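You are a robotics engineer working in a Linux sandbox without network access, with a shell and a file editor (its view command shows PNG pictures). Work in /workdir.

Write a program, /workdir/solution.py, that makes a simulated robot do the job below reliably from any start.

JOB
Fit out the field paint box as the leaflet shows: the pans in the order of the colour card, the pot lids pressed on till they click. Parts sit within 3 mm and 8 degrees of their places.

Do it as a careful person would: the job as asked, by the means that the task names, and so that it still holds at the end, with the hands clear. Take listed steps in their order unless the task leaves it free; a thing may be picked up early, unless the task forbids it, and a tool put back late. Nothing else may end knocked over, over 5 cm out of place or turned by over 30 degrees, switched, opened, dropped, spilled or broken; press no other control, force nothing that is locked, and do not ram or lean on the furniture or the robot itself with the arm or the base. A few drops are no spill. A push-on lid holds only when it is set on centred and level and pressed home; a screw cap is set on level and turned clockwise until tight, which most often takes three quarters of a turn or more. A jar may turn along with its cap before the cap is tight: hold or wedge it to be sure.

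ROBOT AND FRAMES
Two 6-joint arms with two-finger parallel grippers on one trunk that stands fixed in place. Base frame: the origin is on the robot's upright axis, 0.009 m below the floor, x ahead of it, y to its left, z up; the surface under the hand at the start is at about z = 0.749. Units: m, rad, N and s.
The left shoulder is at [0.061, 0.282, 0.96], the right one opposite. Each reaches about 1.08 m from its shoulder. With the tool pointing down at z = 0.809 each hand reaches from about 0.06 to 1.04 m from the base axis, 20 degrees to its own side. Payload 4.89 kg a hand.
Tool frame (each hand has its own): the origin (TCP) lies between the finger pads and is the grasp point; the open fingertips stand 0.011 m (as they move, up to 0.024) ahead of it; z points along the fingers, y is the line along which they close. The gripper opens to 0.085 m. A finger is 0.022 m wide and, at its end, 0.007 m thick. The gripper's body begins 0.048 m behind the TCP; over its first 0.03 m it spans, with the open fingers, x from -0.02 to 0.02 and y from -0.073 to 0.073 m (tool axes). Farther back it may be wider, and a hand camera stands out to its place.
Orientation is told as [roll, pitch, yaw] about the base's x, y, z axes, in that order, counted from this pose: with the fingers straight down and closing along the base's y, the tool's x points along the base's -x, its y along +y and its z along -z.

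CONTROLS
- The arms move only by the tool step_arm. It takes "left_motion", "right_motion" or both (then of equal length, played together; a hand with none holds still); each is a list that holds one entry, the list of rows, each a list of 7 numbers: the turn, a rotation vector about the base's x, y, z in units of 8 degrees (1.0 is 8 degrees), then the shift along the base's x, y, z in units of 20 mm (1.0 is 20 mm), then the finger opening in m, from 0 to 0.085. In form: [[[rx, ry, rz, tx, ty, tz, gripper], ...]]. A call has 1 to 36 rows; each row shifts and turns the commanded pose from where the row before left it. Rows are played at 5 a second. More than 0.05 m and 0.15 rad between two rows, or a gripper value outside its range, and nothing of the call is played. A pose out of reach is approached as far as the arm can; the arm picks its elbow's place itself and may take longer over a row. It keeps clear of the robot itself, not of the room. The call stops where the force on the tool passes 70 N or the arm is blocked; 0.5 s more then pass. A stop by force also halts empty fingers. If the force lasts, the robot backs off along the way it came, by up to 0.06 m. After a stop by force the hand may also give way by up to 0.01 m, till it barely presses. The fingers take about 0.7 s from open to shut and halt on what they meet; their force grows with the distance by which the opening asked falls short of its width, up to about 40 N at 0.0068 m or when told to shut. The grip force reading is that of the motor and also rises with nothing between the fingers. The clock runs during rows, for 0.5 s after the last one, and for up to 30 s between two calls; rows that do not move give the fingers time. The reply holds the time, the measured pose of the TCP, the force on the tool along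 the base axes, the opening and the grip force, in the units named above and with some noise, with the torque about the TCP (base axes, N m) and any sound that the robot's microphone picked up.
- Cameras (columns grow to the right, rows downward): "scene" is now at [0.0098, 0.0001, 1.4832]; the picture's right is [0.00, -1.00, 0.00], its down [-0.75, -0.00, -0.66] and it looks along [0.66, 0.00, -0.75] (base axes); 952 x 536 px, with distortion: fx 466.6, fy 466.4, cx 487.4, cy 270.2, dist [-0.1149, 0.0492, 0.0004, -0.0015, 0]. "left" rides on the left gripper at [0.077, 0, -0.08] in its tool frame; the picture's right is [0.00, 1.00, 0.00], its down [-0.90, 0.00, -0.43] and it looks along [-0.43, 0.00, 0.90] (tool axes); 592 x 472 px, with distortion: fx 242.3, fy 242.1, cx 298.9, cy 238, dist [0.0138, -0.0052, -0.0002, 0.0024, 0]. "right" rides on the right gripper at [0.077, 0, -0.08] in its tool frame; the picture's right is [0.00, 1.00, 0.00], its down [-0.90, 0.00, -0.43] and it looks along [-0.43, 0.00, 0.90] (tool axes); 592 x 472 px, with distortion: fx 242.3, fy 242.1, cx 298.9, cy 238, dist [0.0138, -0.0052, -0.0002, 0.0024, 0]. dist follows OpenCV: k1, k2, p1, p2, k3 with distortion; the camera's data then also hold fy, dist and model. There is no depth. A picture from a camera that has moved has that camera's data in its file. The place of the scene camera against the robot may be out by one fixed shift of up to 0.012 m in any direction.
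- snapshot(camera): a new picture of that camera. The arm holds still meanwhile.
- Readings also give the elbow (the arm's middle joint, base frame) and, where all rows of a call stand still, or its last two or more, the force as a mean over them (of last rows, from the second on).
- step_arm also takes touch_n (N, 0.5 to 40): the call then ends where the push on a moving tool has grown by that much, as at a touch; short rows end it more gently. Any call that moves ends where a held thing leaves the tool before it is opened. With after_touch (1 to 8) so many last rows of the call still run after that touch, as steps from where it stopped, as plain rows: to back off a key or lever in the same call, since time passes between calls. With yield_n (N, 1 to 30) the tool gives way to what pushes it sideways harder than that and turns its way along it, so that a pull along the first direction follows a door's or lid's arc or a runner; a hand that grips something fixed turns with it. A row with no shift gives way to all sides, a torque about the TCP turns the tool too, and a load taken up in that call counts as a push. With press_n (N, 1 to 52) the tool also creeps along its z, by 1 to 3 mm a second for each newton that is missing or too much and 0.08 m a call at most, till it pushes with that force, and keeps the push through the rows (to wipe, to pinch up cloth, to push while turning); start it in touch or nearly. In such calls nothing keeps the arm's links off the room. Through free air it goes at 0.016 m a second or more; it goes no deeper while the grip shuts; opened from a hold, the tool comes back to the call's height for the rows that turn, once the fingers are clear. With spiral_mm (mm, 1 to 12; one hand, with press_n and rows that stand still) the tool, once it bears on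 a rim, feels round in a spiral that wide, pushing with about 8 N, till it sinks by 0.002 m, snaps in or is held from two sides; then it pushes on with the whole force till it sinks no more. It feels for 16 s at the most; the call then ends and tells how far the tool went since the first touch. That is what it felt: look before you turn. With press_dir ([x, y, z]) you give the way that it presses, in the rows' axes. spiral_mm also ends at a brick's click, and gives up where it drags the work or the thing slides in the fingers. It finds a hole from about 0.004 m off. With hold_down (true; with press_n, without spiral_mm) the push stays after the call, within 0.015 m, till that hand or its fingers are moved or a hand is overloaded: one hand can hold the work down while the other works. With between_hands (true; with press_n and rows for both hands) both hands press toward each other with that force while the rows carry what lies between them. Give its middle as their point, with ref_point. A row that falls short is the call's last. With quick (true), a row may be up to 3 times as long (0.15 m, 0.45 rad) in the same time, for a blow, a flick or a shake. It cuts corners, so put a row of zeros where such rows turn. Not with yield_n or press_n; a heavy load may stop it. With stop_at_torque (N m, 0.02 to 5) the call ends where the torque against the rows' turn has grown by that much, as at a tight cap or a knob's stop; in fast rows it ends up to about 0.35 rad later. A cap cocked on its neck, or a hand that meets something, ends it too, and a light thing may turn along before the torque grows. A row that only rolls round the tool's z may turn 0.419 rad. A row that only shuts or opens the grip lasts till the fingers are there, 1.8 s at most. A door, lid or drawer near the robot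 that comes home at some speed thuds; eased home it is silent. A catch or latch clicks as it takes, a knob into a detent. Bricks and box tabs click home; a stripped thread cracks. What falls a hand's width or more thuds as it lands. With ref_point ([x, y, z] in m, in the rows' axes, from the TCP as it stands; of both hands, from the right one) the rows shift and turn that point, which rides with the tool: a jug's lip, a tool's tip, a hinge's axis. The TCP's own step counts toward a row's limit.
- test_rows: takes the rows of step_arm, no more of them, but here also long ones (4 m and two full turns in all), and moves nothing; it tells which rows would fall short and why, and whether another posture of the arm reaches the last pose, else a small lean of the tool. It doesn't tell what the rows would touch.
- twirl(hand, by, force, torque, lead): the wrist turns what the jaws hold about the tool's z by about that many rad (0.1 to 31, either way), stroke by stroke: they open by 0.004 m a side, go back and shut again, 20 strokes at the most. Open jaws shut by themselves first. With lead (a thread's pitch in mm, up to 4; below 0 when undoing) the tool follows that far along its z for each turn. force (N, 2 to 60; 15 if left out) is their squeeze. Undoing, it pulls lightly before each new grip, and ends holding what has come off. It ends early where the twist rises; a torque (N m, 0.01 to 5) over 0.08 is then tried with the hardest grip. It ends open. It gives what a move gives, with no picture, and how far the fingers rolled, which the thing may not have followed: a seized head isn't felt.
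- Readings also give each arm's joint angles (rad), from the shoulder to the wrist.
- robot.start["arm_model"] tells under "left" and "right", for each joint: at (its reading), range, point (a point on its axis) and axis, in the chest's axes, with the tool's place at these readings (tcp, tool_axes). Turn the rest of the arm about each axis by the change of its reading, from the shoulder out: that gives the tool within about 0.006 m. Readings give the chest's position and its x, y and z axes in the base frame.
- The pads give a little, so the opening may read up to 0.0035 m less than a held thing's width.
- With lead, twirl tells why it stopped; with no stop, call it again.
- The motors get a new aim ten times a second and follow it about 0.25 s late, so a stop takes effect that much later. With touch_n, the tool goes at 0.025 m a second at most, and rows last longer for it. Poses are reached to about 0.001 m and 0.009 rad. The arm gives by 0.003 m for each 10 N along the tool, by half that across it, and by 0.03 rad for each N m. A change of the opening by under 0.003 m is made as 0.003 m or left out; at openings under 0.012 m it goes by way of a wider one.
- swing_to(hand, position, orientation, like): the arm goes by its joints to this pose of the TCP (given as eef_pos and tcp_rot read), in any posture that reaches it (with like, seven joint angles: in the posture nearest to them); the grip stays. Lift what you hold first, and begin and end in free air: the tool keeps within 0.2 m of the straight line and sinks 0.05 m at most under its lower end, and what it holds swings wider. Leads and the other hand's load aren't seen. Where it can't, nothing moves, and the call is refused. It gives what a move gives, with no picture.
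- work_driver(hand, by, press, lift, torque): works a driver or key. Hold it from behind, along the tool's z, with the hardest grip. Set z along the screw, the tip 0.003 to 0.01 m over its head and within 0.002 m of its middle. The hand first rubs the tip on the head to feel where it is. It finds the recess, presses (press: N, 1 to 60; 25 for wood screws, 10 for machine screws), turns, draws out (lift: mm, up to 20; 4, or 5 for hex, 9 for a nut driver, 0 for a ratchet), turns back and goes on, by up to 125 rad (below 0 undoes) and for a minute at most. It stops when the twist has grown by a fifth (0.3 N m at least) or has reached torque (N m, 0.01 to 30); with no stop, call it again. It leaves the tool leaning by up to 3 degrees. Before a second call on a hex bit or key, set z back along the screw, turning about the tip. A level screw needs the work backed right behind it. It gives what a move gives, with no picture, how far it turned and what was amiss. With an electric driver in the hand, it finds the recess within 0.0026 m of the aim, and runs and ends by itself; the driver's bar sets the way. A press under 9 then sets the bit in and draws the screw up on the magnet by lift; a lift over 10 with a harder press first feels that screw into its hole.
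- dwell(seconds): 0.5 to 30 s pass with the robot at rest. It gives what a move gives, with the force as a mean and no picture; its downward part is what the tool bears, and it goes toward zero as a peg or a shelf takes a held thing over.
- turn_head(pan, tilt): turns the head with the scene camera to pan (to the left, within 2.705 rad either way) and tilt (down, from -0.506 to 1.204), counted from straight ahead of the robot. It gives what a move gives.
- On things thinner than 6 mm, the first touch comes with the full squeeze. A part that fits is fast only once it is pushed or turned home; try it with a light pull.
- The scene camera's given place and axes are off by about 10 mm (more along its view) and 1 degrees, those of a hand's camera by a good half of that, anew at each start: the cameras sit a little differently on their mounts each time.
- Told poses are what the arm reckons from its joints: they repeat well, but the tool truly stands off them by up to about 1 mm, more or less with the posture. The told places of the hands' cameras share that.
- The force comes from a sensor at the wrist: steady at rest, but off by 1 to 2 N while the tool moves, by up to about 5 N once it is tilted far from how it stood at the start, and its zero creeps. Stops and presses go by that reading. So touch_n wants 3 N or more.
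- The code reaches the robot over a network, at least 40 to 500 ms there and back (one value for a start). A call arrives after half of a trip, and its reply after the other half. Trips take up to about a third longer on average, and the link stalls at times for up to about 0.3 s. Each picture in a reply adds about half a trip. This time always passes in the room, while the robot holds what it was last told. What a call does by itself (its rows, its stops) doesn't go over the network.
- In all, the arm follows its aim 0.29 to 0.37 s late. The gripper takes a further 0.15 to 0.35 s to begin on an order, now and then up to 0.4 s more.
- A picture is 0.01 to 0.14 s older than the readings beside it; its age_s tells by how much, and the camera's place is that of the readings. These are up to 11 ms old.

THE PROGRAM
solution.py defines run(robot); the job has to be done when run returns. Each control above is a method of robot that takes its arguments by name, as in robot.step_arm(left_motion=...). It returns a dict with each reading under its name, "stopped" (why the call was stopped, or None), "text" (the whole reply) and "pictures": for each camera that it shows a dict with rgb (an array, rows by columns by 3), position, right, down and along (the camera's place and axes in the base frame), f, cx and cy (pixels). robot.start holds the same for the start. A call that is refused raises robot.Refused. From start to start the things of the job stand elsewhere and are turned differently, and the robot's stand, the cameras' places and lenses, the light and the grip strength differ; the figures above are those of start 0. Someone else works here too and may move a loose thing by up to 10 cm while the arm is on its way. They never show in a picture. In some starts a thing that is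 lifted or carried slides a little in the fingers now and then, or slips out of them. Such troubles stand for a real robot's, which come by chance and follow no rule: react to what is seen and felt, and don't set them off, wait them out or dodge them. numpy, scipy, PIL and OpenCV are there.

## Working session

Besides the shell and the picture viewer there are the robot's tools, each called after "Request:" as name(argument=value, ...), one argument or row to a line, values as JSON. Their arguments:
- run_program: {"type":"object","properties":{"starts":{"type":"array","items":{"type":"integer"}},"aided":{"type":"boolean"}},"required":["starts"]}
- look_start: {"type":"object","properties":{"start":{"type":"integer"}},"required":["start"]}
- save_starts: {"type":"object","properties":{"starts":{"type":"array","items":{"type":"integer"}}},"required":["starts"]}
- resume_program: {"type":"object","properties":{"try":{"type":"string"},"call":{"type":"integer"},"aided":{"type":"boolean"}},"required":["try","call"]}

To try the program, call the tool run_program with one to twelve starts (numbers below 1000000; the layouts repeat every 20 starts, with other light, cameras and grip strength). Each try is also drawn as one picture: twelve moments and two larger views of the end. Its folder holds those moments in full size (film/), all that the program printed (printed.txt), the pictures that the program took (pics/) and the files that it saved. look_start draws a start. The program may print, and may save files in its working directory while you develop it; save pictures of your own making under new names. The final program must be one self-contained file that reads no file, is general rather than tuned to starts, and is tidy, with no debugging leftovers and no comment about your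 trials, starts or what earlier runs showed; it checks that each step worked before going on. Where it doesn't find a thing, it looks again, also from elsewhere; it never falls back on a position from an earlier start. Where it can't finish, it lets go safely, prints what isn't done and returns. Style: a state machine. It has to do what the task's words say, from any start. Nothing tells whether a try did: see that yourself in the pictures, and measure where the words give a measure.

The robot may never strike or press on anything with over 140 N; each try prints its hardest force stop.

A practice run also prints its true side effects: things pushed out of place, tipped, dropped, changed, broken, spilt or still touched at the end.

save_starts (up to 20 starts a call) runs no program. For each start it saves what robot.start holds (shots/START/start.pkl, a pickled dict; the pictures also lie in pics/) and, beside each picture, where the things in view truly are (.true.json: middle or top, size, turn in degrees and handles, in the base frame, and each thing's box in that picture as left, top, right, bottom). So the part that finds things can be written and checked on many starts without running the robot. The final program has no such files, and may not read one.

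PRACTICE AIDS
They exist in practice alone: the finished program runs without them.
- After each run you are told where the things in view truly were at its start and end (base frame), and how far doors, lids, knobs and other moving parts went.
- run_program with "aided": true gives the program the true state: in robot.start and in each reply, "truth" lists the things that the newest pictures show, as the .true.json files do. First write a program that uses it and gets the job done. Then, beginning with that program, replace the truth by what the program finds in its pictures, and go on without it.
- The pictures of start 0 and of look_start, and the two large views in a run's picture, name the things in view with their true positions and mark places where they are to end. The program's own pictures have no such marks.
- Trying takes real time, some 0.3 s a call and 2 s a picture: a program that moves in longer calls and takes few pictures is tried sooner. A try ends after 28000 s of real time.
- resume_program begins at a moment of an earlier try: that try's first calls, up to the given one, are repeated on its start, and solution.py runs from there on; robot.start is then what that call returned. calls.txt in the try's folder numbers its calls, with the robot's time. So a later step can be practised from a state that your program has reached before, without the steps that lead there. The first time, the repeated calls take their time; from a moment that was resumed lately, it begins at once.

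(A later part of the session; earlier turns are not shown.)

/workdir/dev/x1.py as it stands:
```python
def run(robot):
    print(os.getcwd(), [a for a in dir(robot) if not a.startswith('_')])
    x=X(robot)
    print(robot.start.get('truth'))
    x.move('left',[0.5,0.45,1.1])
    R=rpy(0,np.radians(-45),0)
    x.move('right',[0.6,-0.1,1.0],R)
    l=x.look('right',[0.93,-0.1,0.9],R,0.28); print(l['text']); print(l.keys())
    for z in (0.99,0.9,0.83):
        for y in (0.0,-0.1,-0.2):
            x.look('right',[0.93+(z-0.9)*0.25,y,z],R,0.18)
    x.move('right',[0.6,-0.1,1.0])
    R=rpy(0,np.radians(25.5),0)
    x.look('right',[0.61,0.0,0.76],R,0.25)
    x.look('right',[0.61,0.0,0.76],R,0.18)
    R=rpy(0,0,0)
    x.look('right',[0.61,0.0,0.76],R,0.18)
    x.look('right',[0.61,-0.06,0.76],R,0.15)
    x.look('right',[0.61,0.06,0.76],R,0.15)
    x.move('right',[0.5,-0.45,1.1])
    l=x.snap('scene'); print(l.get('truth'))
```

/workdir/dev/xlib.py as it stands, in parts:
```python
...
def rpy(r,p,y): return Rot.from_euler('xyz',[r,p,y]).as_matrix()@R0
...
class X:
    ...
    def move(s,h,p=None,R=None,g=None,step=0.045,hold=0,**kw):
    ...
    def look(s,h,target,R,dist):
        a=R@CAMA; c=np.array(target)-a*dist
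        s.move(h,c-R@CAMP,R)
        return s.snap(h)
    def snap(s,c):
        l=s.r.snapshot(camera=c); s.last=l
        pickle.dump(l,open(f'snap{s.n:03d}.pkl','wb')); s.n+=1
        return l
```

Request:
run_program(
  starts=[0],
  aided=true,
)

```text
start 0: the program crashed; ended at 6 s after 4 calls; force stops 0; side effects: none; picture: runs/003_start0/film.png
truly, at the start (base frame, m): pan rail middle [0.842, 0.298, 0.762], turned -33.0 degrees; pan rail middle [0.742, -0.305, 0.762], turned 89.0 degrees; yellow watercolour pan middle [0.469, -0.132, 0.756], turned 154.0 degrees; orange watercolour pan middle [0.457, 0.245, 0.756], turned 105.0 degrees; red watercolour pan middle [0.573, -0.408, 0.762], turned -128.0 degrees; pink watercolour pan middle [0.638, 0.264, 0.765], turned 92.0 degrees; purple watercolour pan middle [0.454, -0.023, 0.756], turned -24.0 degrees; blue watercolour pan middle [0.586, -0.225, 0.765], turned -178.0 degrees; teal watercolour pan middle [0.577, 0.408, 0.765], turned -138.0 degrees; green watercolour pan middle [0.65, -0.283, 0.765], turned 74.0 degrees; beige watercolour pan middle [0.593, 0.222, 0.765], turned -105.0 degrees; brown watercolour pan middle [0.46, -0.255, 0.756], turned -114.0 degrees; grey watercolour pan middle [0.594, -0.293, 0.765], turned -89.0 degrees; black watercolour pan middle [0.553, 0.322, 0.765], turned 29.0 degrees; water pot middle [0.689, 0.326, 0.772], turned -28.0 degrees; water pot middle [0.81, -0.319, 0.772], turned 55.0 degrees
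truly, at the end (base frame, m): pan rail middle [0.842, 0.298, 0.762], turned -33.0 degrees; pan rail middle [0.742, -0.305, 0.762], turned 89.0 degrees; yellow watercolour pan middle [0.469, -0.132, 0.756], turned 154.0 degrees; orange watercolour pan middle [0.457, 0.245, 0.756], turned 105.0 degrees; red watercolour pan middle [0.573, -0.408, 0.762], turned -128.0 degrees; pink watercolour pan middle [0.638, 0.264, 0.765], turned 92.0 degrees; purple watercolour pan middle [0.454, -0.023, 0.756], turned -24.0 degrees; blue watercolour pan middle [0.586, -0.225, 0.765], turned -178.0 degrees; teal watercolour pan middle [0.577, 0.408, 0.765], turned -138.0 degrees; green watercolour pan middle [0.65, -0.283, 0.765], turned 74.0 degrees; beige watercolour pan middle [0.593, 0.222, 0.765], turned -105.0 degrees; brown watercolour pan middle [0.46, -0.255, 0.756], turned -114.0 degrees; grey watercolour pan middle [0.594, -0.293, 0.765], turned -89.0 degrees; black watercolour pan middle [0.553, 0.322, 0.765], turned 29.0 degrees; water pot middle [0.689, 0.326, 0.772], turned -28.0 degrees; water pot middle [0.81, -0.319, 0.772], turned 55.0 degrees
entre': [0.586, -0.225, 0.765], 'size': [0.019, 0.03, 0.014], 'yaw': -178.0, 'tilt': 0, 'foot_top_z': [0.758, 0.772]}, {'name': 'teal watercolour pan', 'centre': [0.577, 0.408, 0.765], 'size': [0.019, 0.03, 0.014], 'yaw': -138.0, 'tilt': 0, 'foot_top_z': [0.758, 0.772]}, {'name': 'green watercolour pan', 'centre': [0.65, -0.283, 0.765], 'size': [0.019, 0.03, 0.014], 'yaw': 74.0, 'tilt': 0, 'foot_top_z': [0.758, 0.772]}, {'name': 'beige watercolour pan', 'centre': [0.593, 0.222, 0.765], 'size': [0.019, 0.03, 0.014], 'yaw': -105.0, 'tilt': 0, 'foot_top_z': [0.758, 0.772]}, {'name': 'brown watercolour pan', 'centre': [0.46, -0.255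, 0.756], 'size': [0.019, 0.03, 0.014], 'yaw': -114.0, 'tilt': 0, 'foot_top_z': [0.749, 0.763]}, {'name': 'grey watercolour pan', 'centre': [0.594, -0.293, 0.765], 'size': [0.019, 0.03, 0.014], 'yaw': -89.0, 'tilt': 0, 'foot_top_z': [0.758, 0.772]}, {'name': 'black watercolour pan', 'centre': [0.553, 0.322, 0.765], 'size': [0.019, 0.03, 0.014], 'yaw': 29.0, 'tilt': 0, 'foot_top_z': [0.758, 0.772]}, {'name': 'water pot', 'centre': [0.689, 0.326, 0.772], 'size': [0.032, 0.032, 0.028], 'yaw': -28.0, 'tilt': 0, 'foot_top_z': [0.758, 0.786]}, {'name': 'water pot', 'centre': [0.81, -0.319, 0.772], 'size': [0.032, 0.032, 0.028], 'yaw': 55.0, 'tilt': 0, 'foot_top_z': [0.758, 0.786]}]
move left [0.5  0.45 1.1 ] -> [0.4995, 0.4506, 1.0998] [-0.004, -0.004, 0.0] F [0.4, -0.2, 0.4] w 0.0853 0.0 t 1.8 None []
move right [ 0.6 -0.1  1. ] -> [0.5998, -0.1005, 1.0003] [0.0, -0.787, 0.0] F [-1.3, 0.3, 0.1] w 0.0853 0.2 t 3.9 None []
move right [ 0.777  -0.1     0.9912] -> [0.7769, -0.0999, 0.9896] [-0.002, -0.783, 0.002] F [-1.8, 1.5, -1.1] w 0.0853 0.0 t 5.6 None []
taken
dict_keys(['stopped', 'text', 'taken', 'truth', 'pictures'])
Traceback (most recent call last):
  File "solution.py", line 47, in run
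    x.look('right',[0.93+(z-0.9)*0.25,y,z],R,0.18)
    ~~~~~~^^^^^^^^^^^^^^^^^^^^^^^^^^^^^^^^^^^^^^^^
  File "solution.py", line 31, in look
    s.move(h,c-R@CAMP,R)
    ~~~~~~^^^^^^^^^^^^^^
  File "solution.py", line 16, in move
    s.sync(h)
    ~~~~~~^^^
  File "solution.py", line 14, in sync
    s.p[h]=np.array(s.last[h+'_eef_pos']); s.R[h]=rpy(*s.last[h+'_tcp_rot'])
                    ~~~~~~^^^^^^^^^^^^^^
KeyError: 'right_eef_pos'
```

```bash
cd /workdir; sed -i "s/l=s.r.snapshot(camera=c); s.last=l/l=s.r.snapshot(camera=c); l['read']=s.last/" dev/xlib.py; sed -i "s/    print(robot.start.get('truth'))//; s/; print(l.get('truth'))/; print([t['name'] for t in l['truth']]); print(x.last['text'])/" dev/x1.py; cat dev/xlib.py dev/x1.py > solution.py; ls -R runs/003_start0; head -c 600 runs/003_start0/printed.txt
```

```text
runs/003_start0:
calls.txt
film
film.png
pics
printed.txt
snap000.pkl
solution.py

runs/003_start0/film:
00_0s.png
01_0s.png
02_0s.png
03_6s.png
04_6s.png
05_6s.png
06_6s.png
07_6s.png
08_6s.png
09_6s.png
10_6s.png
11_6s.png

runs/003_start0/pics:
000_left.json
000_left.png
000_right.json
000_right.png
000_scene.json
000_scene.png
005_right.json
005_right.png
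/workdir/runs/003_start0 ['Refused', 'start']
[{'name': 'pan rail', 'centre': [0.842, 0.298, 0.762], 'size': [0.16, 0.037, 0.008], 'yaw': -33.0, 'tilt': 0, 'foot_top_z': [0.758, 0.766]}, {'name': 'pan rail', 'centre': [0.742, -0.305, 0.762], 'size': [0.16, 0.037, 0.008], 'yaw': 89.0, 'tilt': 0, 'foot_top_z': [0.758, 0.766]}, {'name': 'yellow watercolour pan', 'centre': [0.469, -0.132, 0.756], 'size': [0.019, 0.03, 0.014], 'yaw': 154.0, 'tilt': 0, 'foot_top_z': [0.749, 0.763]}, {'name': 'orange watercolour pan', 'centre': [0.457, 0.245, 0.756], 'size': [0.019, 0.03, 0.014], 'yaw': 105.0, 'tilt'
```

Request:
run_program(
  starts=[0],
  aided=true,
)

```text
start 0: the program ran to its end; ended at 42 s after 35 calls; force stops 0; side effects: none; picture: runs/004_start0/film.png
truly, at the start (base frame, m): pan rail middle [0.842, 0.298, 0.762], turned -33.0 degrees; pan rail middle [0.742, -0.305, 0.762], turned 89.0 degrees; yellow watercolour pan middle [0.469, -0.132, 0.756], turned 154.0 degrees; orange watercolour pan middle [0.457, 0.245, 0.756], turned 105.0 degrees; red watercolour pan middle [0.573, -0.408, 0.762], turned -128.0 degrees; pink watercolour pan middle [0.638, 0.264, 0.765], turned 92.0 degrees; purple watercolour pan middle [0.454, -0.023, 0.756], turned -24.0 degrees; blue watercolour pan middle [0.586, -0.225, 0.765], turned -178.0 degrees; teal watercolour pan middle [0.577, 0.408, 0.765], turned -138.0 degrees; green watercolour pan middle [0.65, -0.283, 0.765], turned 74.0 degrees; beige watercolour pan middle [0.593, 0.222, 0.765], turned -105.0 degrees; brown watercolour pan middle [0.46, -0.255, 0.756], turned -114.0 degrees; grey watercolour pan middle [0.594, -0.293, 0.765], turned -89.0 degrees; black watercolour pan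 middle [0.553, 0.322, 0.765], turned 29.0 degrees; water pot middle [0.689, 0.326, 0.772], turned -28.0 degrees; water pot middle [0.81, -0.319, 0.772], turned 55.0 degrees
truly, at the end (base frame, m): pan rail middle [0.842, 0.298, 0.762], turned -33.0 degrees; pan rail middle [0.742, -0.305, 0.762], turned 89.0 degrees; yellow watercolour pan middle [0.469, -0.132, 0.756], turned 154.0 degrees; orange watercolour pan middle [0.457, 0.245, 0.756], turned 105.0 degrees; red watercolour pan middle [0.573, -0.408, 0.762], turned -128.0 degrees; pink watercolour pan middle [0.638, 0.264, 0.765], turned 92.0 degrees; purple watercolour pan middle [0.454, -0.023, 0.756], turned -24.0 degrees; blue watercolour pan middle [0.586, -0.225, 0.765], turned -178.0 degrees; teal watercolour pan middle [0.577, 0.408, 0.765], turned -138.0 degrees; green watercolour pan middle [0.65, -0.283, 0.765], turned 74.0 degrees; beige watercolour pan middle [0.593, 0.222, 0.765], turned -105.0 degrees; brown watercolour pan middle [0.46, -0.255, 0.756], turned -114.0 degrees; grey watercolour pan middle [0.594, -0.293, 0.765], turned -89.0 degrees; black watercolour pan middle [0.553, 0.322, 0.765], turned 29.0 degrees; water pot middle [0.689, 0.326, 0.772], turned -28.0 degrees; water pot middle [0.81, -0.319, 0.772], turned 55.0 degrees
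8 0.     0.8879] -> [0.8535, 0.0002, 0.8884] [0.005, -0.782, -0.004] F [-1.0, 0.4, -0.2] w 0.0853 0.0 t 20.2 None []
move right [ 0.8538 -0.1     0.8879] -> [0.8532, -0.0999, 0.8878] [-0.003, -0.785, 0.004] F [-1.2, 0.9, -0.8] w 0.0853 0.1 t 22.1 None []
move right [ 0.8538 -0.2     0.8879] -> [0.8543, -0.2001, 0.8877] [-0.003, -0.785, 0.004] F [-1.5, 1.1, 0.2] w 0.0853 0.0 t 24.0 None []
move right [ 0.6 -0.1  1. ] -> [0.6001, -0.1005, 0.9994] [-0.004, -0.787, 0.004] F [-0.9, 0.9, -0.7] w 0.0853 0.0 t 26.6 None []
move right [0.6449 0.     0.9046] -> [0.6451, 0.0005, 0.9053] [-0.005, 0.445, -0.002] F [-0.2, 0.7, 1.3] w 0.0853 0.1 t 29.4 None []
move right [0.645  0.     0.8346] -> [0.645, 0.0006, 0.8347] [0.005, 0.445, 0.002] F [0.5, -0.3, 1.8] w 0.0853 0.1 t 31.1 None []
move right [0.6094 0.     0.8424] -> [0.6095, -0.0005, 0.8414] [0.0, 0.002, -0.002] F [-0.5, 0.0, -0.1] w 0.0853 0.0 t 33.1 None []
move right [ 0.6224 -0.06    0.8153] -> [0.6219, -0.06, 0.8157] [0.0, 0.002, -0.002] F [-0.1, 0.3, -0.2] w 0.0853 0.2 t 35.0 None []
move right [0.6224 0.06   0.8153] -> [0.6217, 0.0605, 0.8156] [0.001, -0.003, -0.002] F [0.0, 0.4, -0.2] w 0.0853 0.2 t 37.0 None []
move right [ 0.5  -0.45  1.1 ] -> [0.4999, -0.4504, 1.0996] [0.005, -0.007, -0.002] F [-0.5, 0.0, -0.2] w 0.0853 0.1 t 41.1 None []
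['pan rail', 'pan rail', 'yellow watercolour pan', 'orange watercolour pan', 'red watercolour pan', 'pink watercolour pan', 'purple watercolour pan', 'blue watercolour pan', 'teal watercolour pan', 'green watercolour pan', 'beige watercolour pan', 'brown watercolour pan', 'grey watercolour pan', 'black watercolour pan', 'water pot', 'water pot']
t: 41.1
left_eef_pos: [0.4998, 0.4501, 1.1001]
left_tcp_rot: [0.0, 0.0, 0.0]
left_contact_force: [0.0, 0.0, 0.3]
left_wrist_torque: [-0.02, -0.02, 0.0]
left_gripper_width: 0.0853
left_gripper_force: 0.1
left_joint angles: [-0.377, -0.166, 0.0, 1.831, 1.667, 1.571, -0.377]
left_elbow: [-0.0031, 0.388, 1.3789]
right_eef_pos: [0.4999, -0.4504, 1.0996]
right_tcp_rot: [0.005, -0.007, -0.002]
right_contact_force: [-0.5, 0.0, -0.2]
right_wrist_torque: [0.0, -0.07, 0.0]
right_gripper_width: 0.0853
right_gripper_force: 0.1
right_joint angles: [-0.382, -0.169, 0.0, 1.836, 1.672, 1.564, -0.38]
right_elbow: [-0.0041, -0.387, 1.3791]
right joints allow a turn about the tool's z of: [3.316, -2.618]
chest position: [0.0002, -0.0002, 0.9598]
chest axes: [[1.0, -0.0001, 0.0], [0.0001, 1.0, 0.0], [0.0, 0.0, 1.0]]
head pan, tilt: [0.002, 0.853]
```

```bash
cd /workdir; python3 -c "
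import pickle,cv2,numpy as np
def L(i,c='right'): return pickle.load(open(f'runs/004_start0/snap{i:03d}.pkl','rb'))['pictures'][c]['rgb'][::-1,::-1,::-1]
cv2.imwrite('tmp/a.png',cv2.resize(L(0),None,fx=2,fy=2,interpolation=cv2.INTER_CUBIC))
cv2.imwrite('tmp/b.png',np.vstack([np.hstack([L(1+3*r+c)[130:] for c in range(3)]) for r in range(3)]))
cv2.imwrite('tmp/c.png',cv2.resize(L(11),None,fx=2.2,fy=2.2,interpolation=cv2.INTER_CUBIC))
"
```

```text
(no output)
```

View /workdir/tmp/b.png

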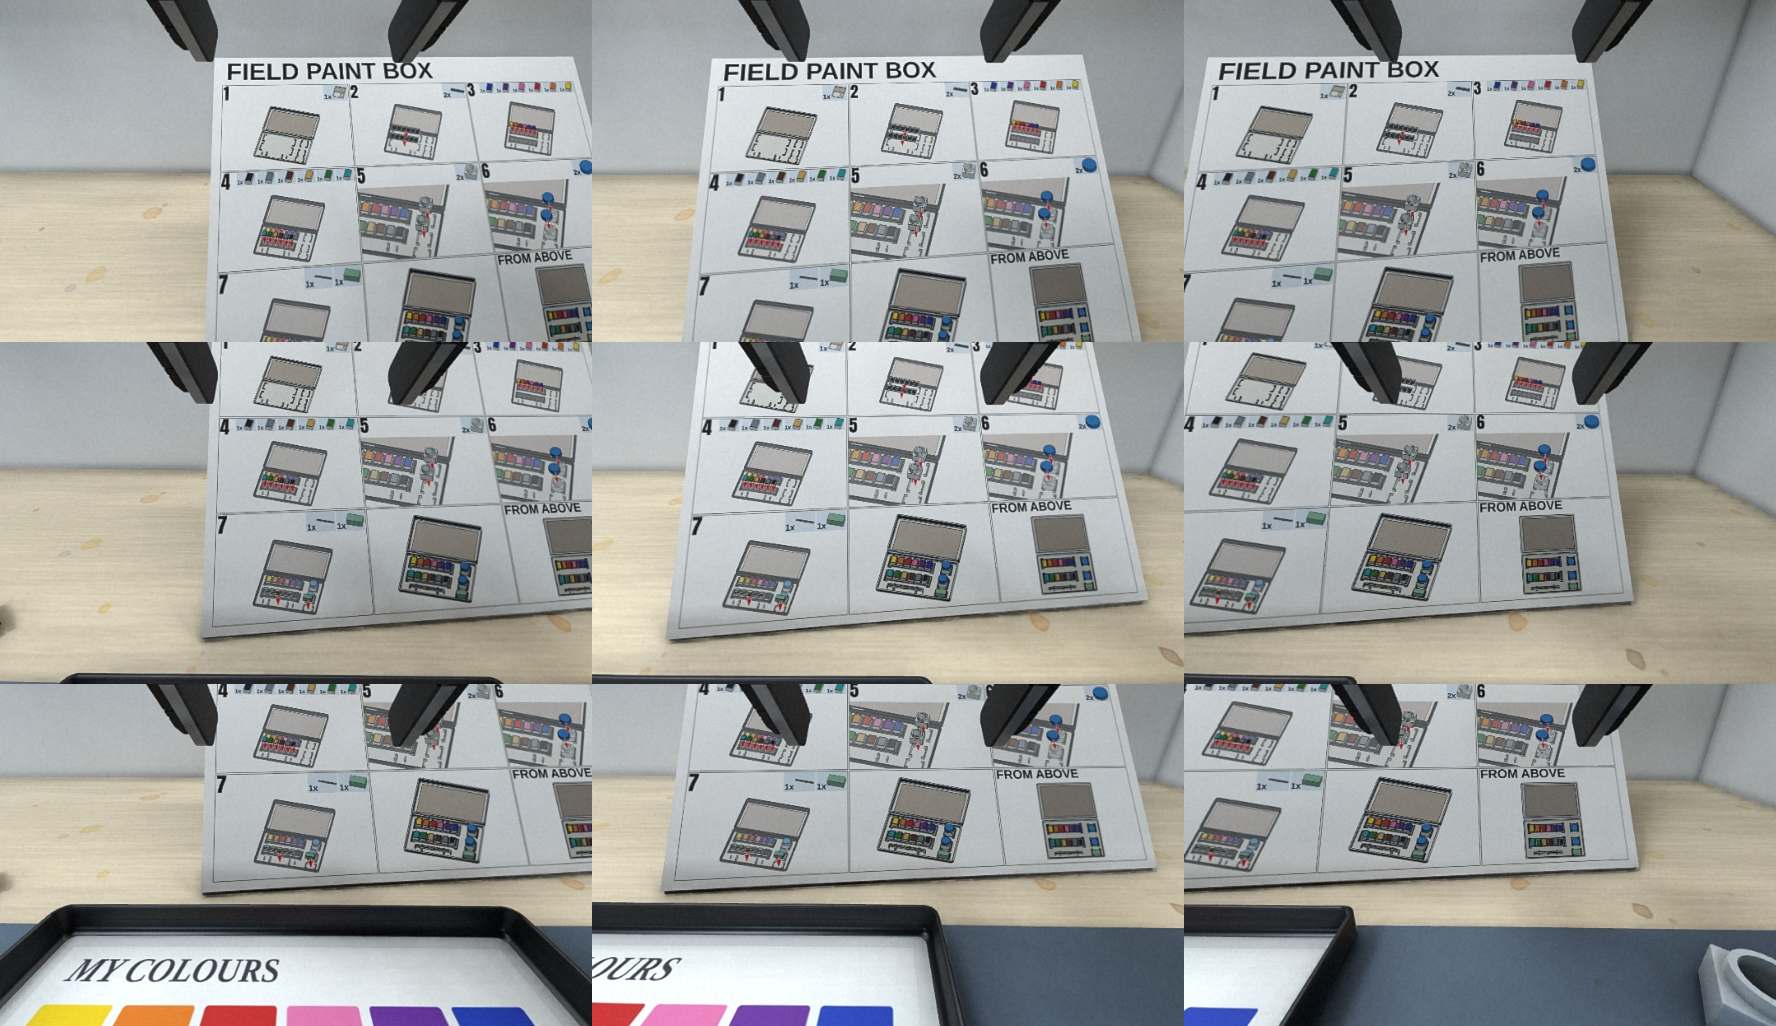

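View /workdir/tmp/c.png

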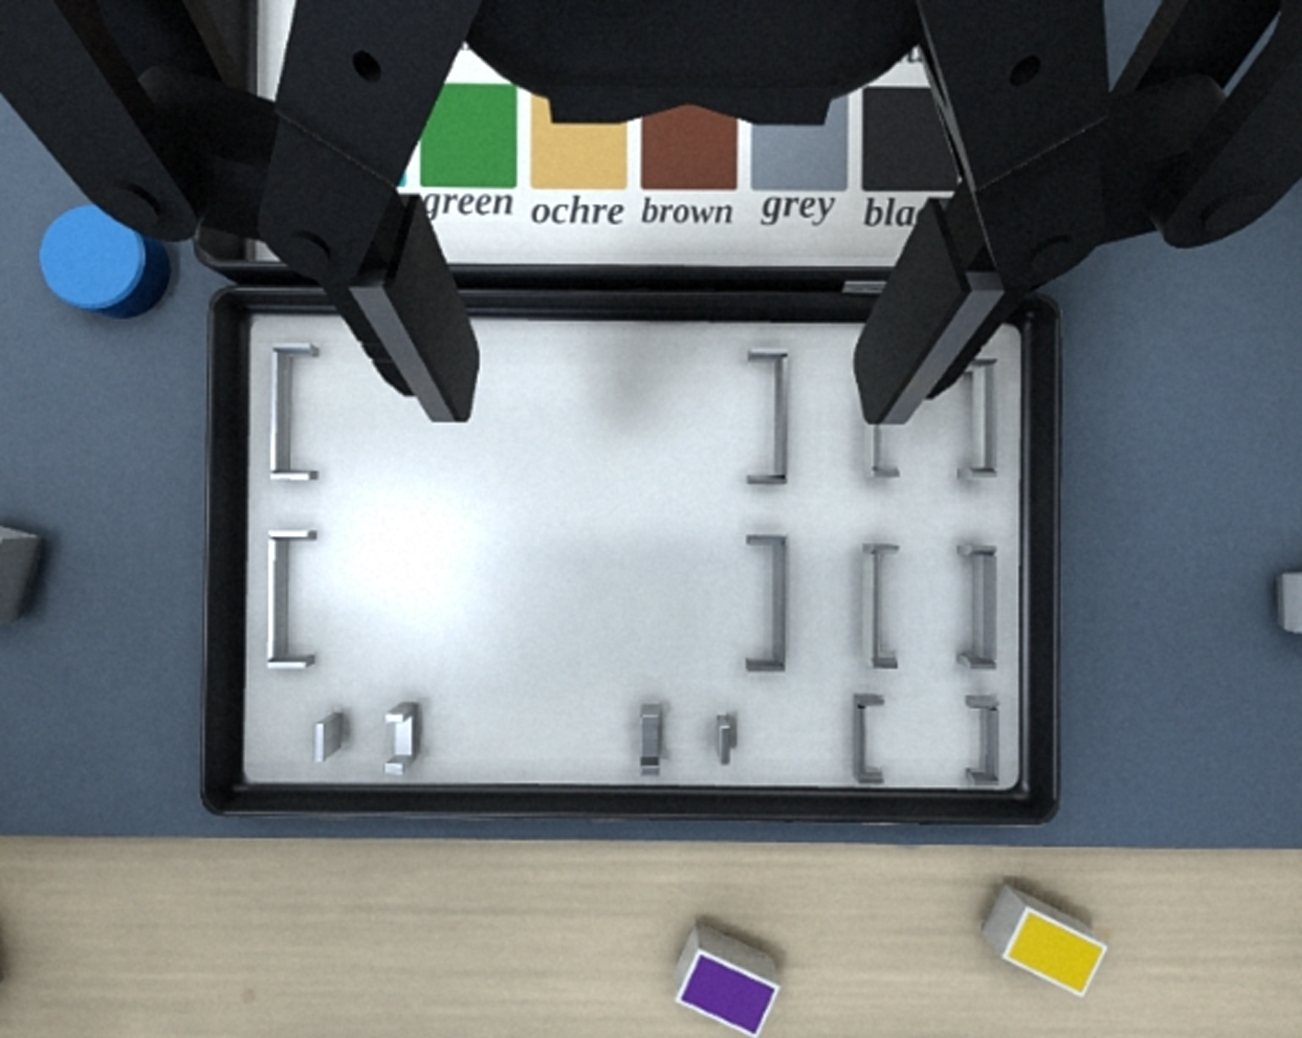

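```bash
cd /workdir; cat > dev/cam.py <<'EOF'
import numpy as np, cv2, pickle, json
def K(p): return np.array([[p['f'],0,p['cx']],[0,p['fy'],p['cy']],[0,0,1.]])
def Rm(p): return np.array([p['right'],p['down'],p['along']],float)
def rays(p,uv):
    n=cv2.undistortPoints(np.array(uv,float).reshape(-1,1,2),K(p),np.array(p['dist'],float)).reshape(-1,2)
    return np.c_[n,np.ones(len(n))]@Rm(p)
def hit(p,uv,z):
    d=rays(p,uv); c=np.array(p['position']); return c+d*((z-c[2])/d[:,2])[:,None]
def proj(p,P):
    q=(np.array(P,float).reshape(-1,3)-p['position'])@Rm(p).T
    x,y=q[:,0]/q[:,2],q[:,1]/q[:,2]; k1,k2,p1,p2,k3=p['dist']; r=x*x+y*y; m=1+k1*r+k2*r*r+k3*r**3
    return np.c_[p['f']*(x*m+2*p1*x*y+p2*(r+2*x*x))+p['cx'],p['fy']*(y*m+p1*(r+2*y*y)+2*p2*x*y)+p['cy']]
def snap(run,i):
    l=pickle.load(open(f'/workdir/runs/{run}/snap{i:03d}.pkl','rb')); return list(l['pictures'].values())[0]
def tri(obs):
    A=np.zeros((3,3));b=np.zeros(3)
    for p,uv in obs:
        d=rays(p,uv)[0]; d/=np.linalg.norm(d); M=np.eye(3)-np.outer(d,d); A+=M; b+=M@p['position']
    return np.linalg.solve(A,b)
EOF
python3 -c "
import sys; sys.path.insert(0,'dev')
from cam import *
p=snap('004_start0',5)
f=lambda u,v:(591-u,471-(v+130))
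print(hit(p,[f(668-592,638-342),f(1146-592,603-342)],0.749))
print(tri([(snap('004_start0',1),f(215,58)),(snap('004_start0',3),f(1207-1184,57))]))
print(tri([(snap('004_start0',2),f(1083-592,55)),(snap('004_start0',3),f(1575-1184,55))]))
d=pickle.load(open('shots/0/start.pkl','rb'))['pictures']['scene']
print(hit(d,[(307,247),(396,251),(661,328),(644,260),(653,305)],0.768))
"
```

```text
[[ 0.89603889  0.07306062  0.749     ]
 [ 0.92254203 -0.34198486  0.749     ]]
[1.04231147 0.08178394 1.01131767]
[ 1.02946417 -0.29910214  1.01468614]
[[ 0.6993956   0.39077122  0.768     ]
 [ 0.6870533   0.19464859  0.768     ]
 [ 0.4907642  -0.323268    0.768     ]
 [ 0.66236699 -0.32833136  0.768     ]
 [ 0.54437744 -0.32018872  0.768     ]]
```

```bash
cd /workdir; cat > dev/x1.py <<'EOF'
def run(robot):
    x=X(robot)
    x.move('left',[0.5,0.45,1.1])
    R=rpy(0,np.radians(-40),0)
    x.move('right',[0.7,-0.1,1.0],R)
    def L(y,z): return [0.905+(z-0.749)*0.46,y,z]
    for y,z in [(-0.01,0.80),(-0.14,0.80),(-0.26,0.80),(-0.2,0.88),(-0.08,0.88),(-0.2,0.95)]:
        x.look('right',L(y,z),R,0.138)
    x.move('right',[0.6,-0.1,1.0])
    R=rpy(0,0,0)
    x.move('right',[0.6,-0.3,0.9],R)
    for t in [(0.742,-0.305,0.762),(0.81,-0.319,0.78),(0.6,-0.324,0.765),(0.49,-0.323,0.765),(0.573,-0.408,0.765)]:
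        x.look('right',t,R,0.16)
    x.move('right',[0.6,-0.1,0.92],R)
    # box from many sides
    for yaw in (-90,-45,0,45,90,135):
        for pit,d in ((0,0.17),(-25,0.17)):
            R=rpy(0,np.radians(pit),np.radians(yaw))
            x.look('right',[0.585,0.0,0.76],R,d)
    x.move('right',[0.5,-0.45,1.1],rpy(0,0,0))
    R=rpy(0,0,0)
    x.move('left',[0.6,0.3,0.9],R)
    for t in [(0.70,0.39,0.77),(0.689,0.326,0.78),(0.687,0.195,0.77),(0.842,0.298,0.765)]:
        x.look('left',t,R,0.16)
EOF
cat dev/xlib.py dev/x1.py > solution.py
```

```text
(no output)
```

Request:
run_program(
  starts=[0],
)

```text
start 0: the program ran to its end; ended at 79 s after 61 calls; force stops 0; side effects: none; picture: runs/005_start0/film.png
truly, at the start (base frame, m): pan rail middle [0.842, 0.298, 0.762], turned -33.0 degrees; pan rail middle [0.742, -0.305, 0.762], turned 89.0 degrees; yellow watercolour pan middle [0.469, -0.132, 0.756], turned 154.0 degrees; orange watercolour pan middle [0.457, 0.245, 0.756], turned 105.0 degrees; red watercolour pan middle [0.573, -0.408, 0.762], turned -128.0 degrees; pink watercolour pan middle [0.638, 0.264, 0.765], turned 92.0 degrees; purple watercolour pan middle [0.454, -0.023, 0.756], turned -24.0 degrees; blue watercolour pan middle [0.586, -0.225, 0.765], turned -178.0 degrees; teal watercolour pan middle [0.577, 0.408, 0.765], turned -138.0 degrees; green watercolour pan middle [0.65, -0.283, 0.765], turned 74.0 degrees; beige watercolour pan middle [0.593, 0.222, 0.765], turned -105.0 degrees; brown watercolour pan middle [0.46, -0.255, 0.756], turned -114.0 degrees; grey watercolour pan middle [0.594, -0.293, 0.765], turned -89.0 degrees; black watercolour pan middle [0.553, 0.322, 0.765], turned 29.0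 degrees; water pot middle [0.689, 0.326, 0.772], turned -28.0 degrees; water pot middle [0.81, -0.319, 0.772], turned 55.0 degrees
truly, at the end (base frame, m): pan rail middle [0.842, 0.298, 0.762], turned -33.0 degrees; pan rail middle [0.742, -0.305, 0.762], turned 89.0 degrees; yellow watercolour pan middle [0.469, -0.132, 0.756], turned 154.0 degrees; orange watercolour pan middle [0.457, 0.245, 0.756], turned 105.0 degrees; red watercolour pan middle [0.573, -0.408, 0.762], turned -128.0 degrees; pink watercolour pan middle [0.638, 0.264, 0.765], turned 92.0 degrees; purple watercolour pan middle [0.454, -0.023, 0.756], turned -24.0 degrees; blue watercolour pan middle [0.586, -0.225, 0.765], turned -178.0 degrees; teal watercolour pan middle [0.577, 0.408, 0.765], turned -138.0 degrees; green watercolour pan middle [0.65, -0.283, 0.765], turned 74.0 degrees; beige watercolour pan middle [0.593, 0.222, 0.765], turned -105.0 degrees; brown watercolour pan middle [0.46, -0.255, 0.756], turned -114.0 degrees; grey watercolour pan middle [0.594, -0.293, 0.765], turned -89.0 degrees; black watercolour pan middle [0.553, 0.322, 0.765], turned 29.0 degrees; water pot middle [0.689, 0.326, 0.772], turned -28.0 degrees; water pot middle [0.81, -0.319, 0.772], turned 55.0 degrees
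e []
move right [ 0.6  -0.1   0.92] -> [0.6, -0.1005, 0.9195] [-0.009, -0.002, 0.002] F [-0.7, -0.2, -0.9] w 0.0853 0.0 t 33.9 None []
move right [ 0.585  -0.0037  0.8334] -> [0.5845, -0.0026, 0.8339] [0.002, -0.002, -1.573] F [-0.4, 0.5, 0.5] w 0.0853 0.1 t 37.2 None []
move right [0.585  0.0276 0.8281] -> [0.5846, 0.0274, 0.828] [-0.003, -0.434, -1.567] F [-0.4, -1.1, 0.3] w 0.0853 0.1 t 39.4 None []
move right [ 0.5876 -0.0026  0.8334] -> [0.5877, -0.0027, 0.8333] [0.007, -0.002, -0.789] F [-0.7, -0.2, -0.1] w 0.0853 0.1 t 42.0 None []
move right [0.5655 0.0195 0.8281] -> [0.565, 0.0201, 0.8285] [-0.005, -0.435, -0.785] F [-1.0, -0.8, 1.0] w 0.0853 0.0 t 44.1 None []
move right [0.5887 0.     0.8334] -> [0.589, -0.0001, 0.8335] [0.0, 0.004, 0.002] F [-1.4, -0.5, -0.5] w 0.0853 0.1 t 46.8 None []
move right [0.5574 0.     0.8281] -> [0.5579, -0.0006, 0.8274] [0.004, -0.437, 0.0] F [-0.1, 0.7, -0.6] w 0.0853 0.0 t 48.9 None []
move right [0.5876 0.0026 0.8334] -> [0.5873, 0.0026, 0.8336] [-0.004, -0.002, 0.783] F [-1.3, 0.5, -0.1] w 0.0853 0.0 t 51.5 None []
move right [ 0.5655 -0.0195  0.8281] -> [0.5653, -0.0192, 0.8284] [0.0, -0.441, 0.789] F [-0.9, 0.9, -0.1] w 0.0853 0.1 t 53.6 None []
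move right [0.585  0.0037 0.8334] -> [0.5842, 0.0035, 0.8329] [0.0, 0.003, 1.571] F [-0.9, 0.2, -0.3] w 0.0853 0.1 t 56.3 None []
move right [ 0.585  -0.0276  0.8281] -> [0.5851, -0.0272, 0.8286] [-0.004, -0.438, 1.57] F [-1.0, 1.7, 0.4] w 0.0853 0.0 t 58.5 None []
move right [0.5824 0.0026 0.8334] -> [0.5821, 0.0029, 0.8329] [0.004, 0.002, 2.358] F [-0.7, 0.0, -0.4] w 0.0853 0.0 t 61.4 None []
move right [ 0.6045 -0.0195  0.8281] -> [0.605, -0.0197, 0.8281] [-0.002, -0.438, 2.351] F [0.0, 1.7, -0.1] w 0.0853 0.1 t 63.5 None []
move right [ 0.5  -0.45  1.1 ] -> [0.4996, -0.45, 1.1005] [0.0, 0.002, -0.002] F [-0.2, 0.1, 0.2] w 0.0853 0.0 t 68.2 None []
move left [0.6 0.3 0.9] -> [0.5998, 0.3001, 0.8996] [0.0, 0.0, 0.0] F [-0.1, 0.3, 0.6] w 0.0853 0.1 t 70.5 None []
move left [0.708  0.39   0.8344] -> [0.7091, 0.3905, 0.8341] [-0.002, 0.002, 0.0] F [-0.4, 0.1, 0.3] w 0.0853 0.1 t 72.2 None []
move left [0.697  0.326  0.8444] -> [0.6962, 0.3261, 0.8444] [0.002, -0.002, 0.0] F [-0.3, -0.1, -0.3] w 0.0853 0.0 t 73.9 None []
move left [0.695  0.195  0.8344] -> [0.695, 0.1944, 0.8348] [0.003, 0.0, 0.0] F [0.3, -0.1, 0.7] w 0.0853 0.0 t 75.8 None []
move left [0.85   0.298  0.8294] -> [0.8503, 0.2984, 0.8291] [-0.002, 0.001, 0.0] F [0.0, -0.3, 0.1] w 0.0853 0.0 t 78.0 None []
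```

```bash
cd /workdir; python3 -c "
import sys; sys.path.insert(0,'dev')
from cam import *
def L(i): return snap('005_start0',i)['rgb'][::-1,::-1,::-1]
def Z(i,w,h,k): return cv2.resize(L(i)[250-h:250+h,293-w:293+w],None,fx=k,fy=k,interpolation=cv2.INTER_CUBIC)
cv2.imwrite('tmp/a.png',np.vstack([np.hstack([Z(3*r+c,120,110,2.4) for c in range(3)]) for r in range(2)]))
ids=[6,7,8,9,10,23,24,25,26]
cv2.imwrite('tmp/b.png',np.vstack([np.hstack([Z(ids[3*r+c],130,95,2) for c in range(3)]) for r in range(3)]))
"
```

```text
(no output)
```

View /workdir/tmp/a.png

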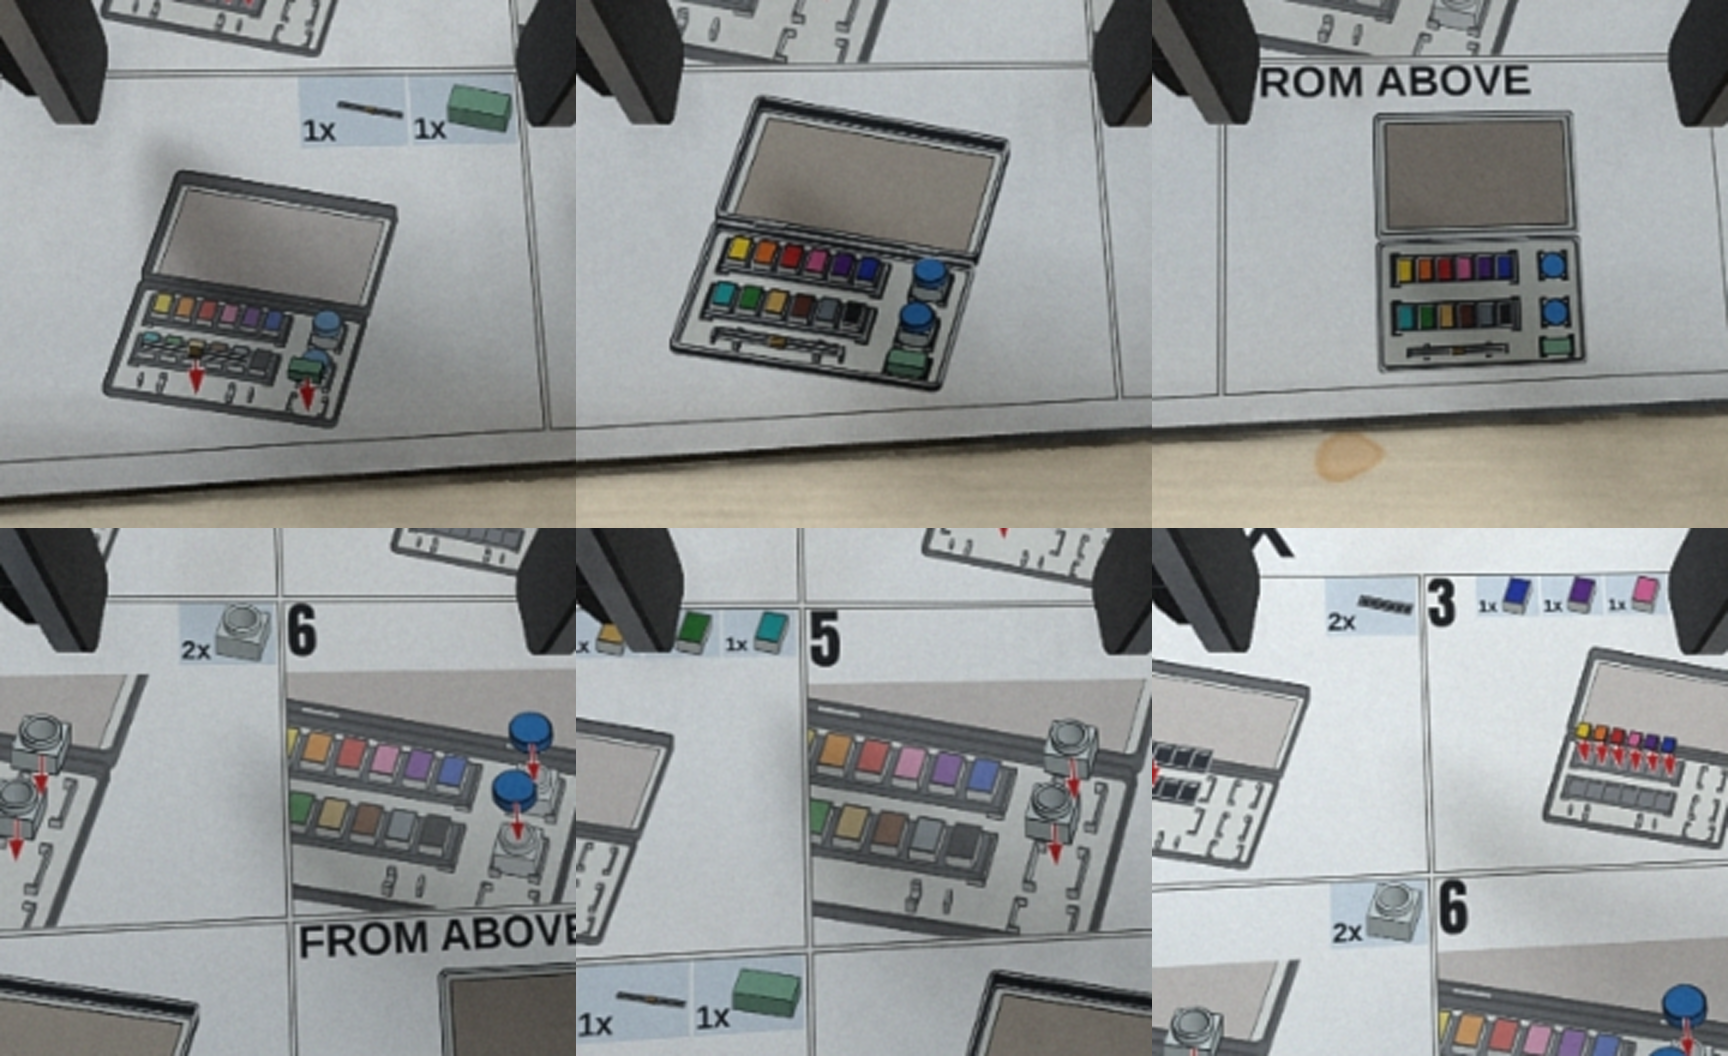

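View /workdir/tmp/b.png

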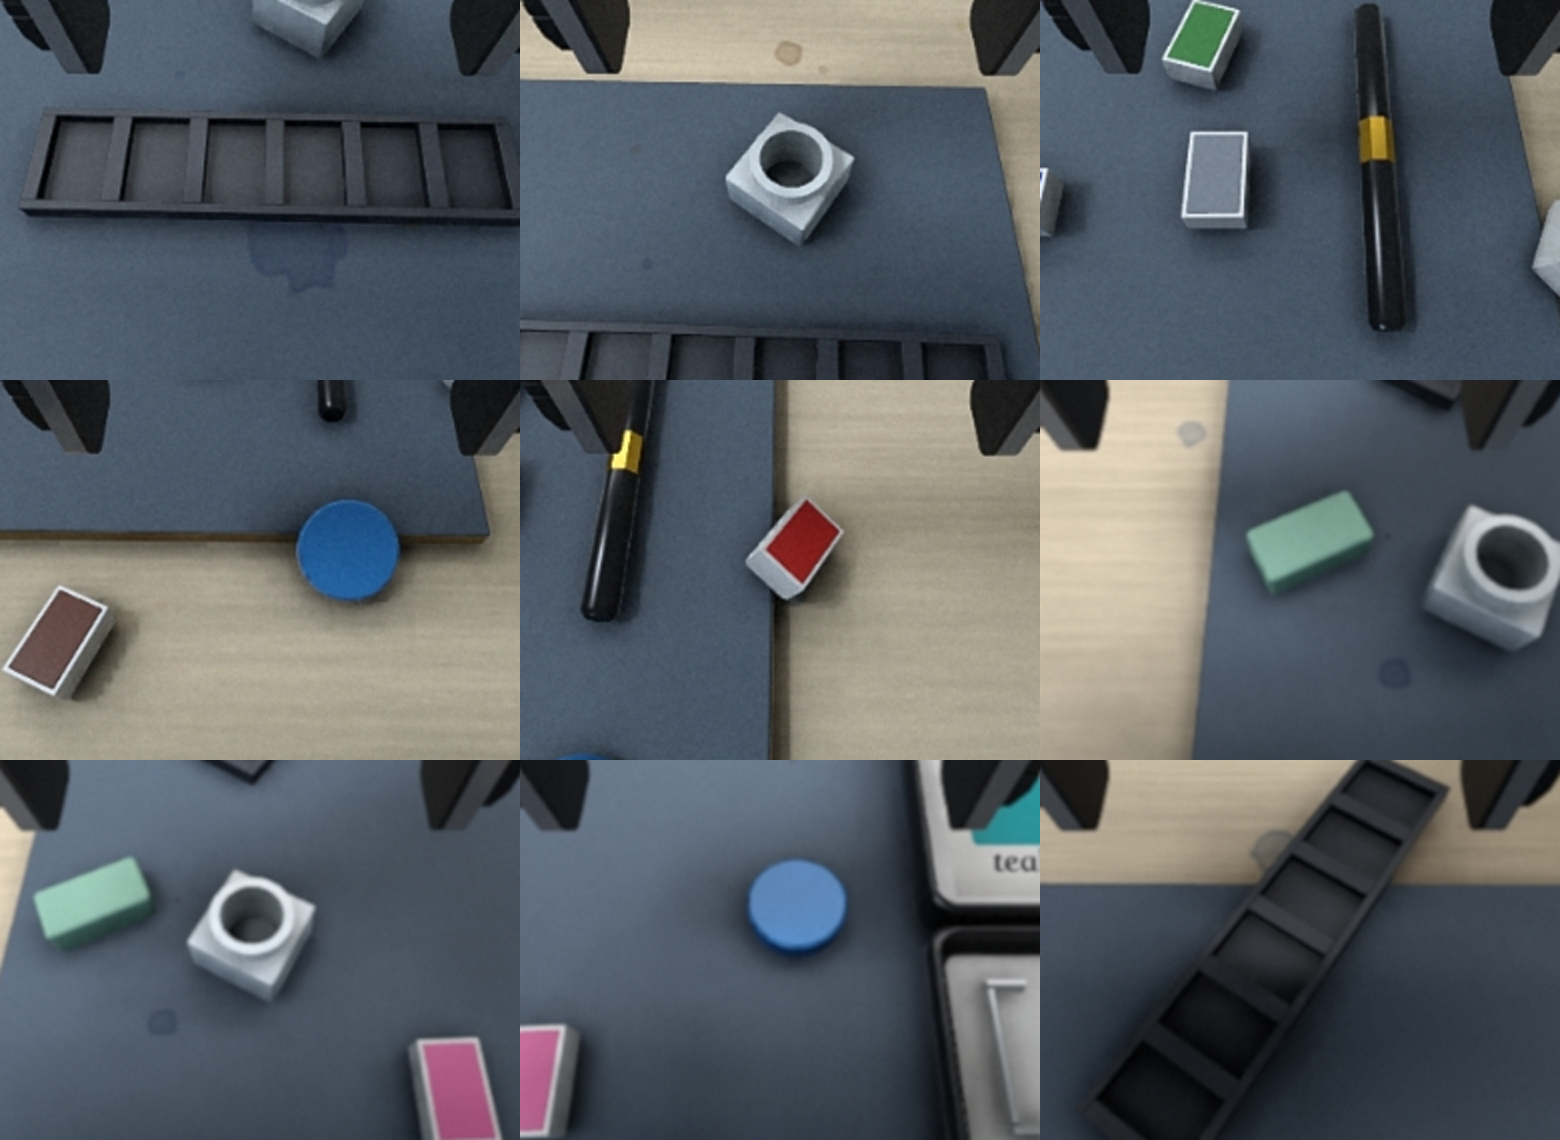

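```bash
cd /workdir; cat > dev/x1.py <<'EOF'
def run(robot):
    x=X(robot)
    x.move('left',[0.5,0.45,1.0])
    h='right'
    R=rpy(0,0,np.pi/2)
    x.move(h,[0.62,0.0,0.85],R,g=0.03)
    def raw(rows,**kw):
        t0=time.time()
        l=robot.step_arm(right_motion=[[list(np.array(r[3:]+[0]*(6-len(r)))/np.radians(8))+list(np.array(r[:3])/20)+[0.03] for r in rows]],**kw); x.last=l
        print(rows[0],len(rows),np.round((np.array(l['right_eef_pos'])-[0.62,0,0.85])*1000,1),np.round(np.array(l['right_tcp_rot'])-[0,0,np.pi/2],3),l['t'],l['right_joint angles'],round(time.time()-t0,2))
    for i in range(3): raw([[0,0,0]])
    for a in range(3):
        for s in (0.3,-0.3):
            for i in range(7):
                d=[0,0,0]; d[a]=s; raw([d])
    for i in range(3):
        raw([[0,0,-5]]*4); raw([[0,0,-1]]*4); raw([[0,0,-1]]*4); raw([[0,0,7]]*4)
    for a in range(3,6):
        for s in (0.003,-0.003):
            for i in range(5):
                d=[0]*6; d[a]=s; raw([d])
    print(x.last)
    for g in (0.085,0.06,0.045,0.037,0.03,0.019,0.011,0.0):
        x.move(h,[0.59,0.02,0.82],R,g=g,hold=3); x.snap(h)
    x.move(h,[0.62,0.0,0.9],R,g=0.085)
    for h in ('right','left'):
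        for yaw,pit,d in [(90,25,0.2),(90,0,0.2),(45,0,0.22),(0,-15,0.2),(0,25,0.2),(0,45,0.22),(-45,0,0.22),(-90,0,0.2),(-90,25,0.2),(0,25,0.32)]:
            x.look(h,[0.70,0.0,0.76],rpy(0,np.radians(pit),np.radians(yaw)),d)
        x.move(h,[0.5,-0.45 if h=='right' else 0.45,1.0],rpy(0,0,0))
    x.snap('scene')
EOF
cat dev/xlib.py dev/x1.py > solution.py
```

```text
(no output)
```

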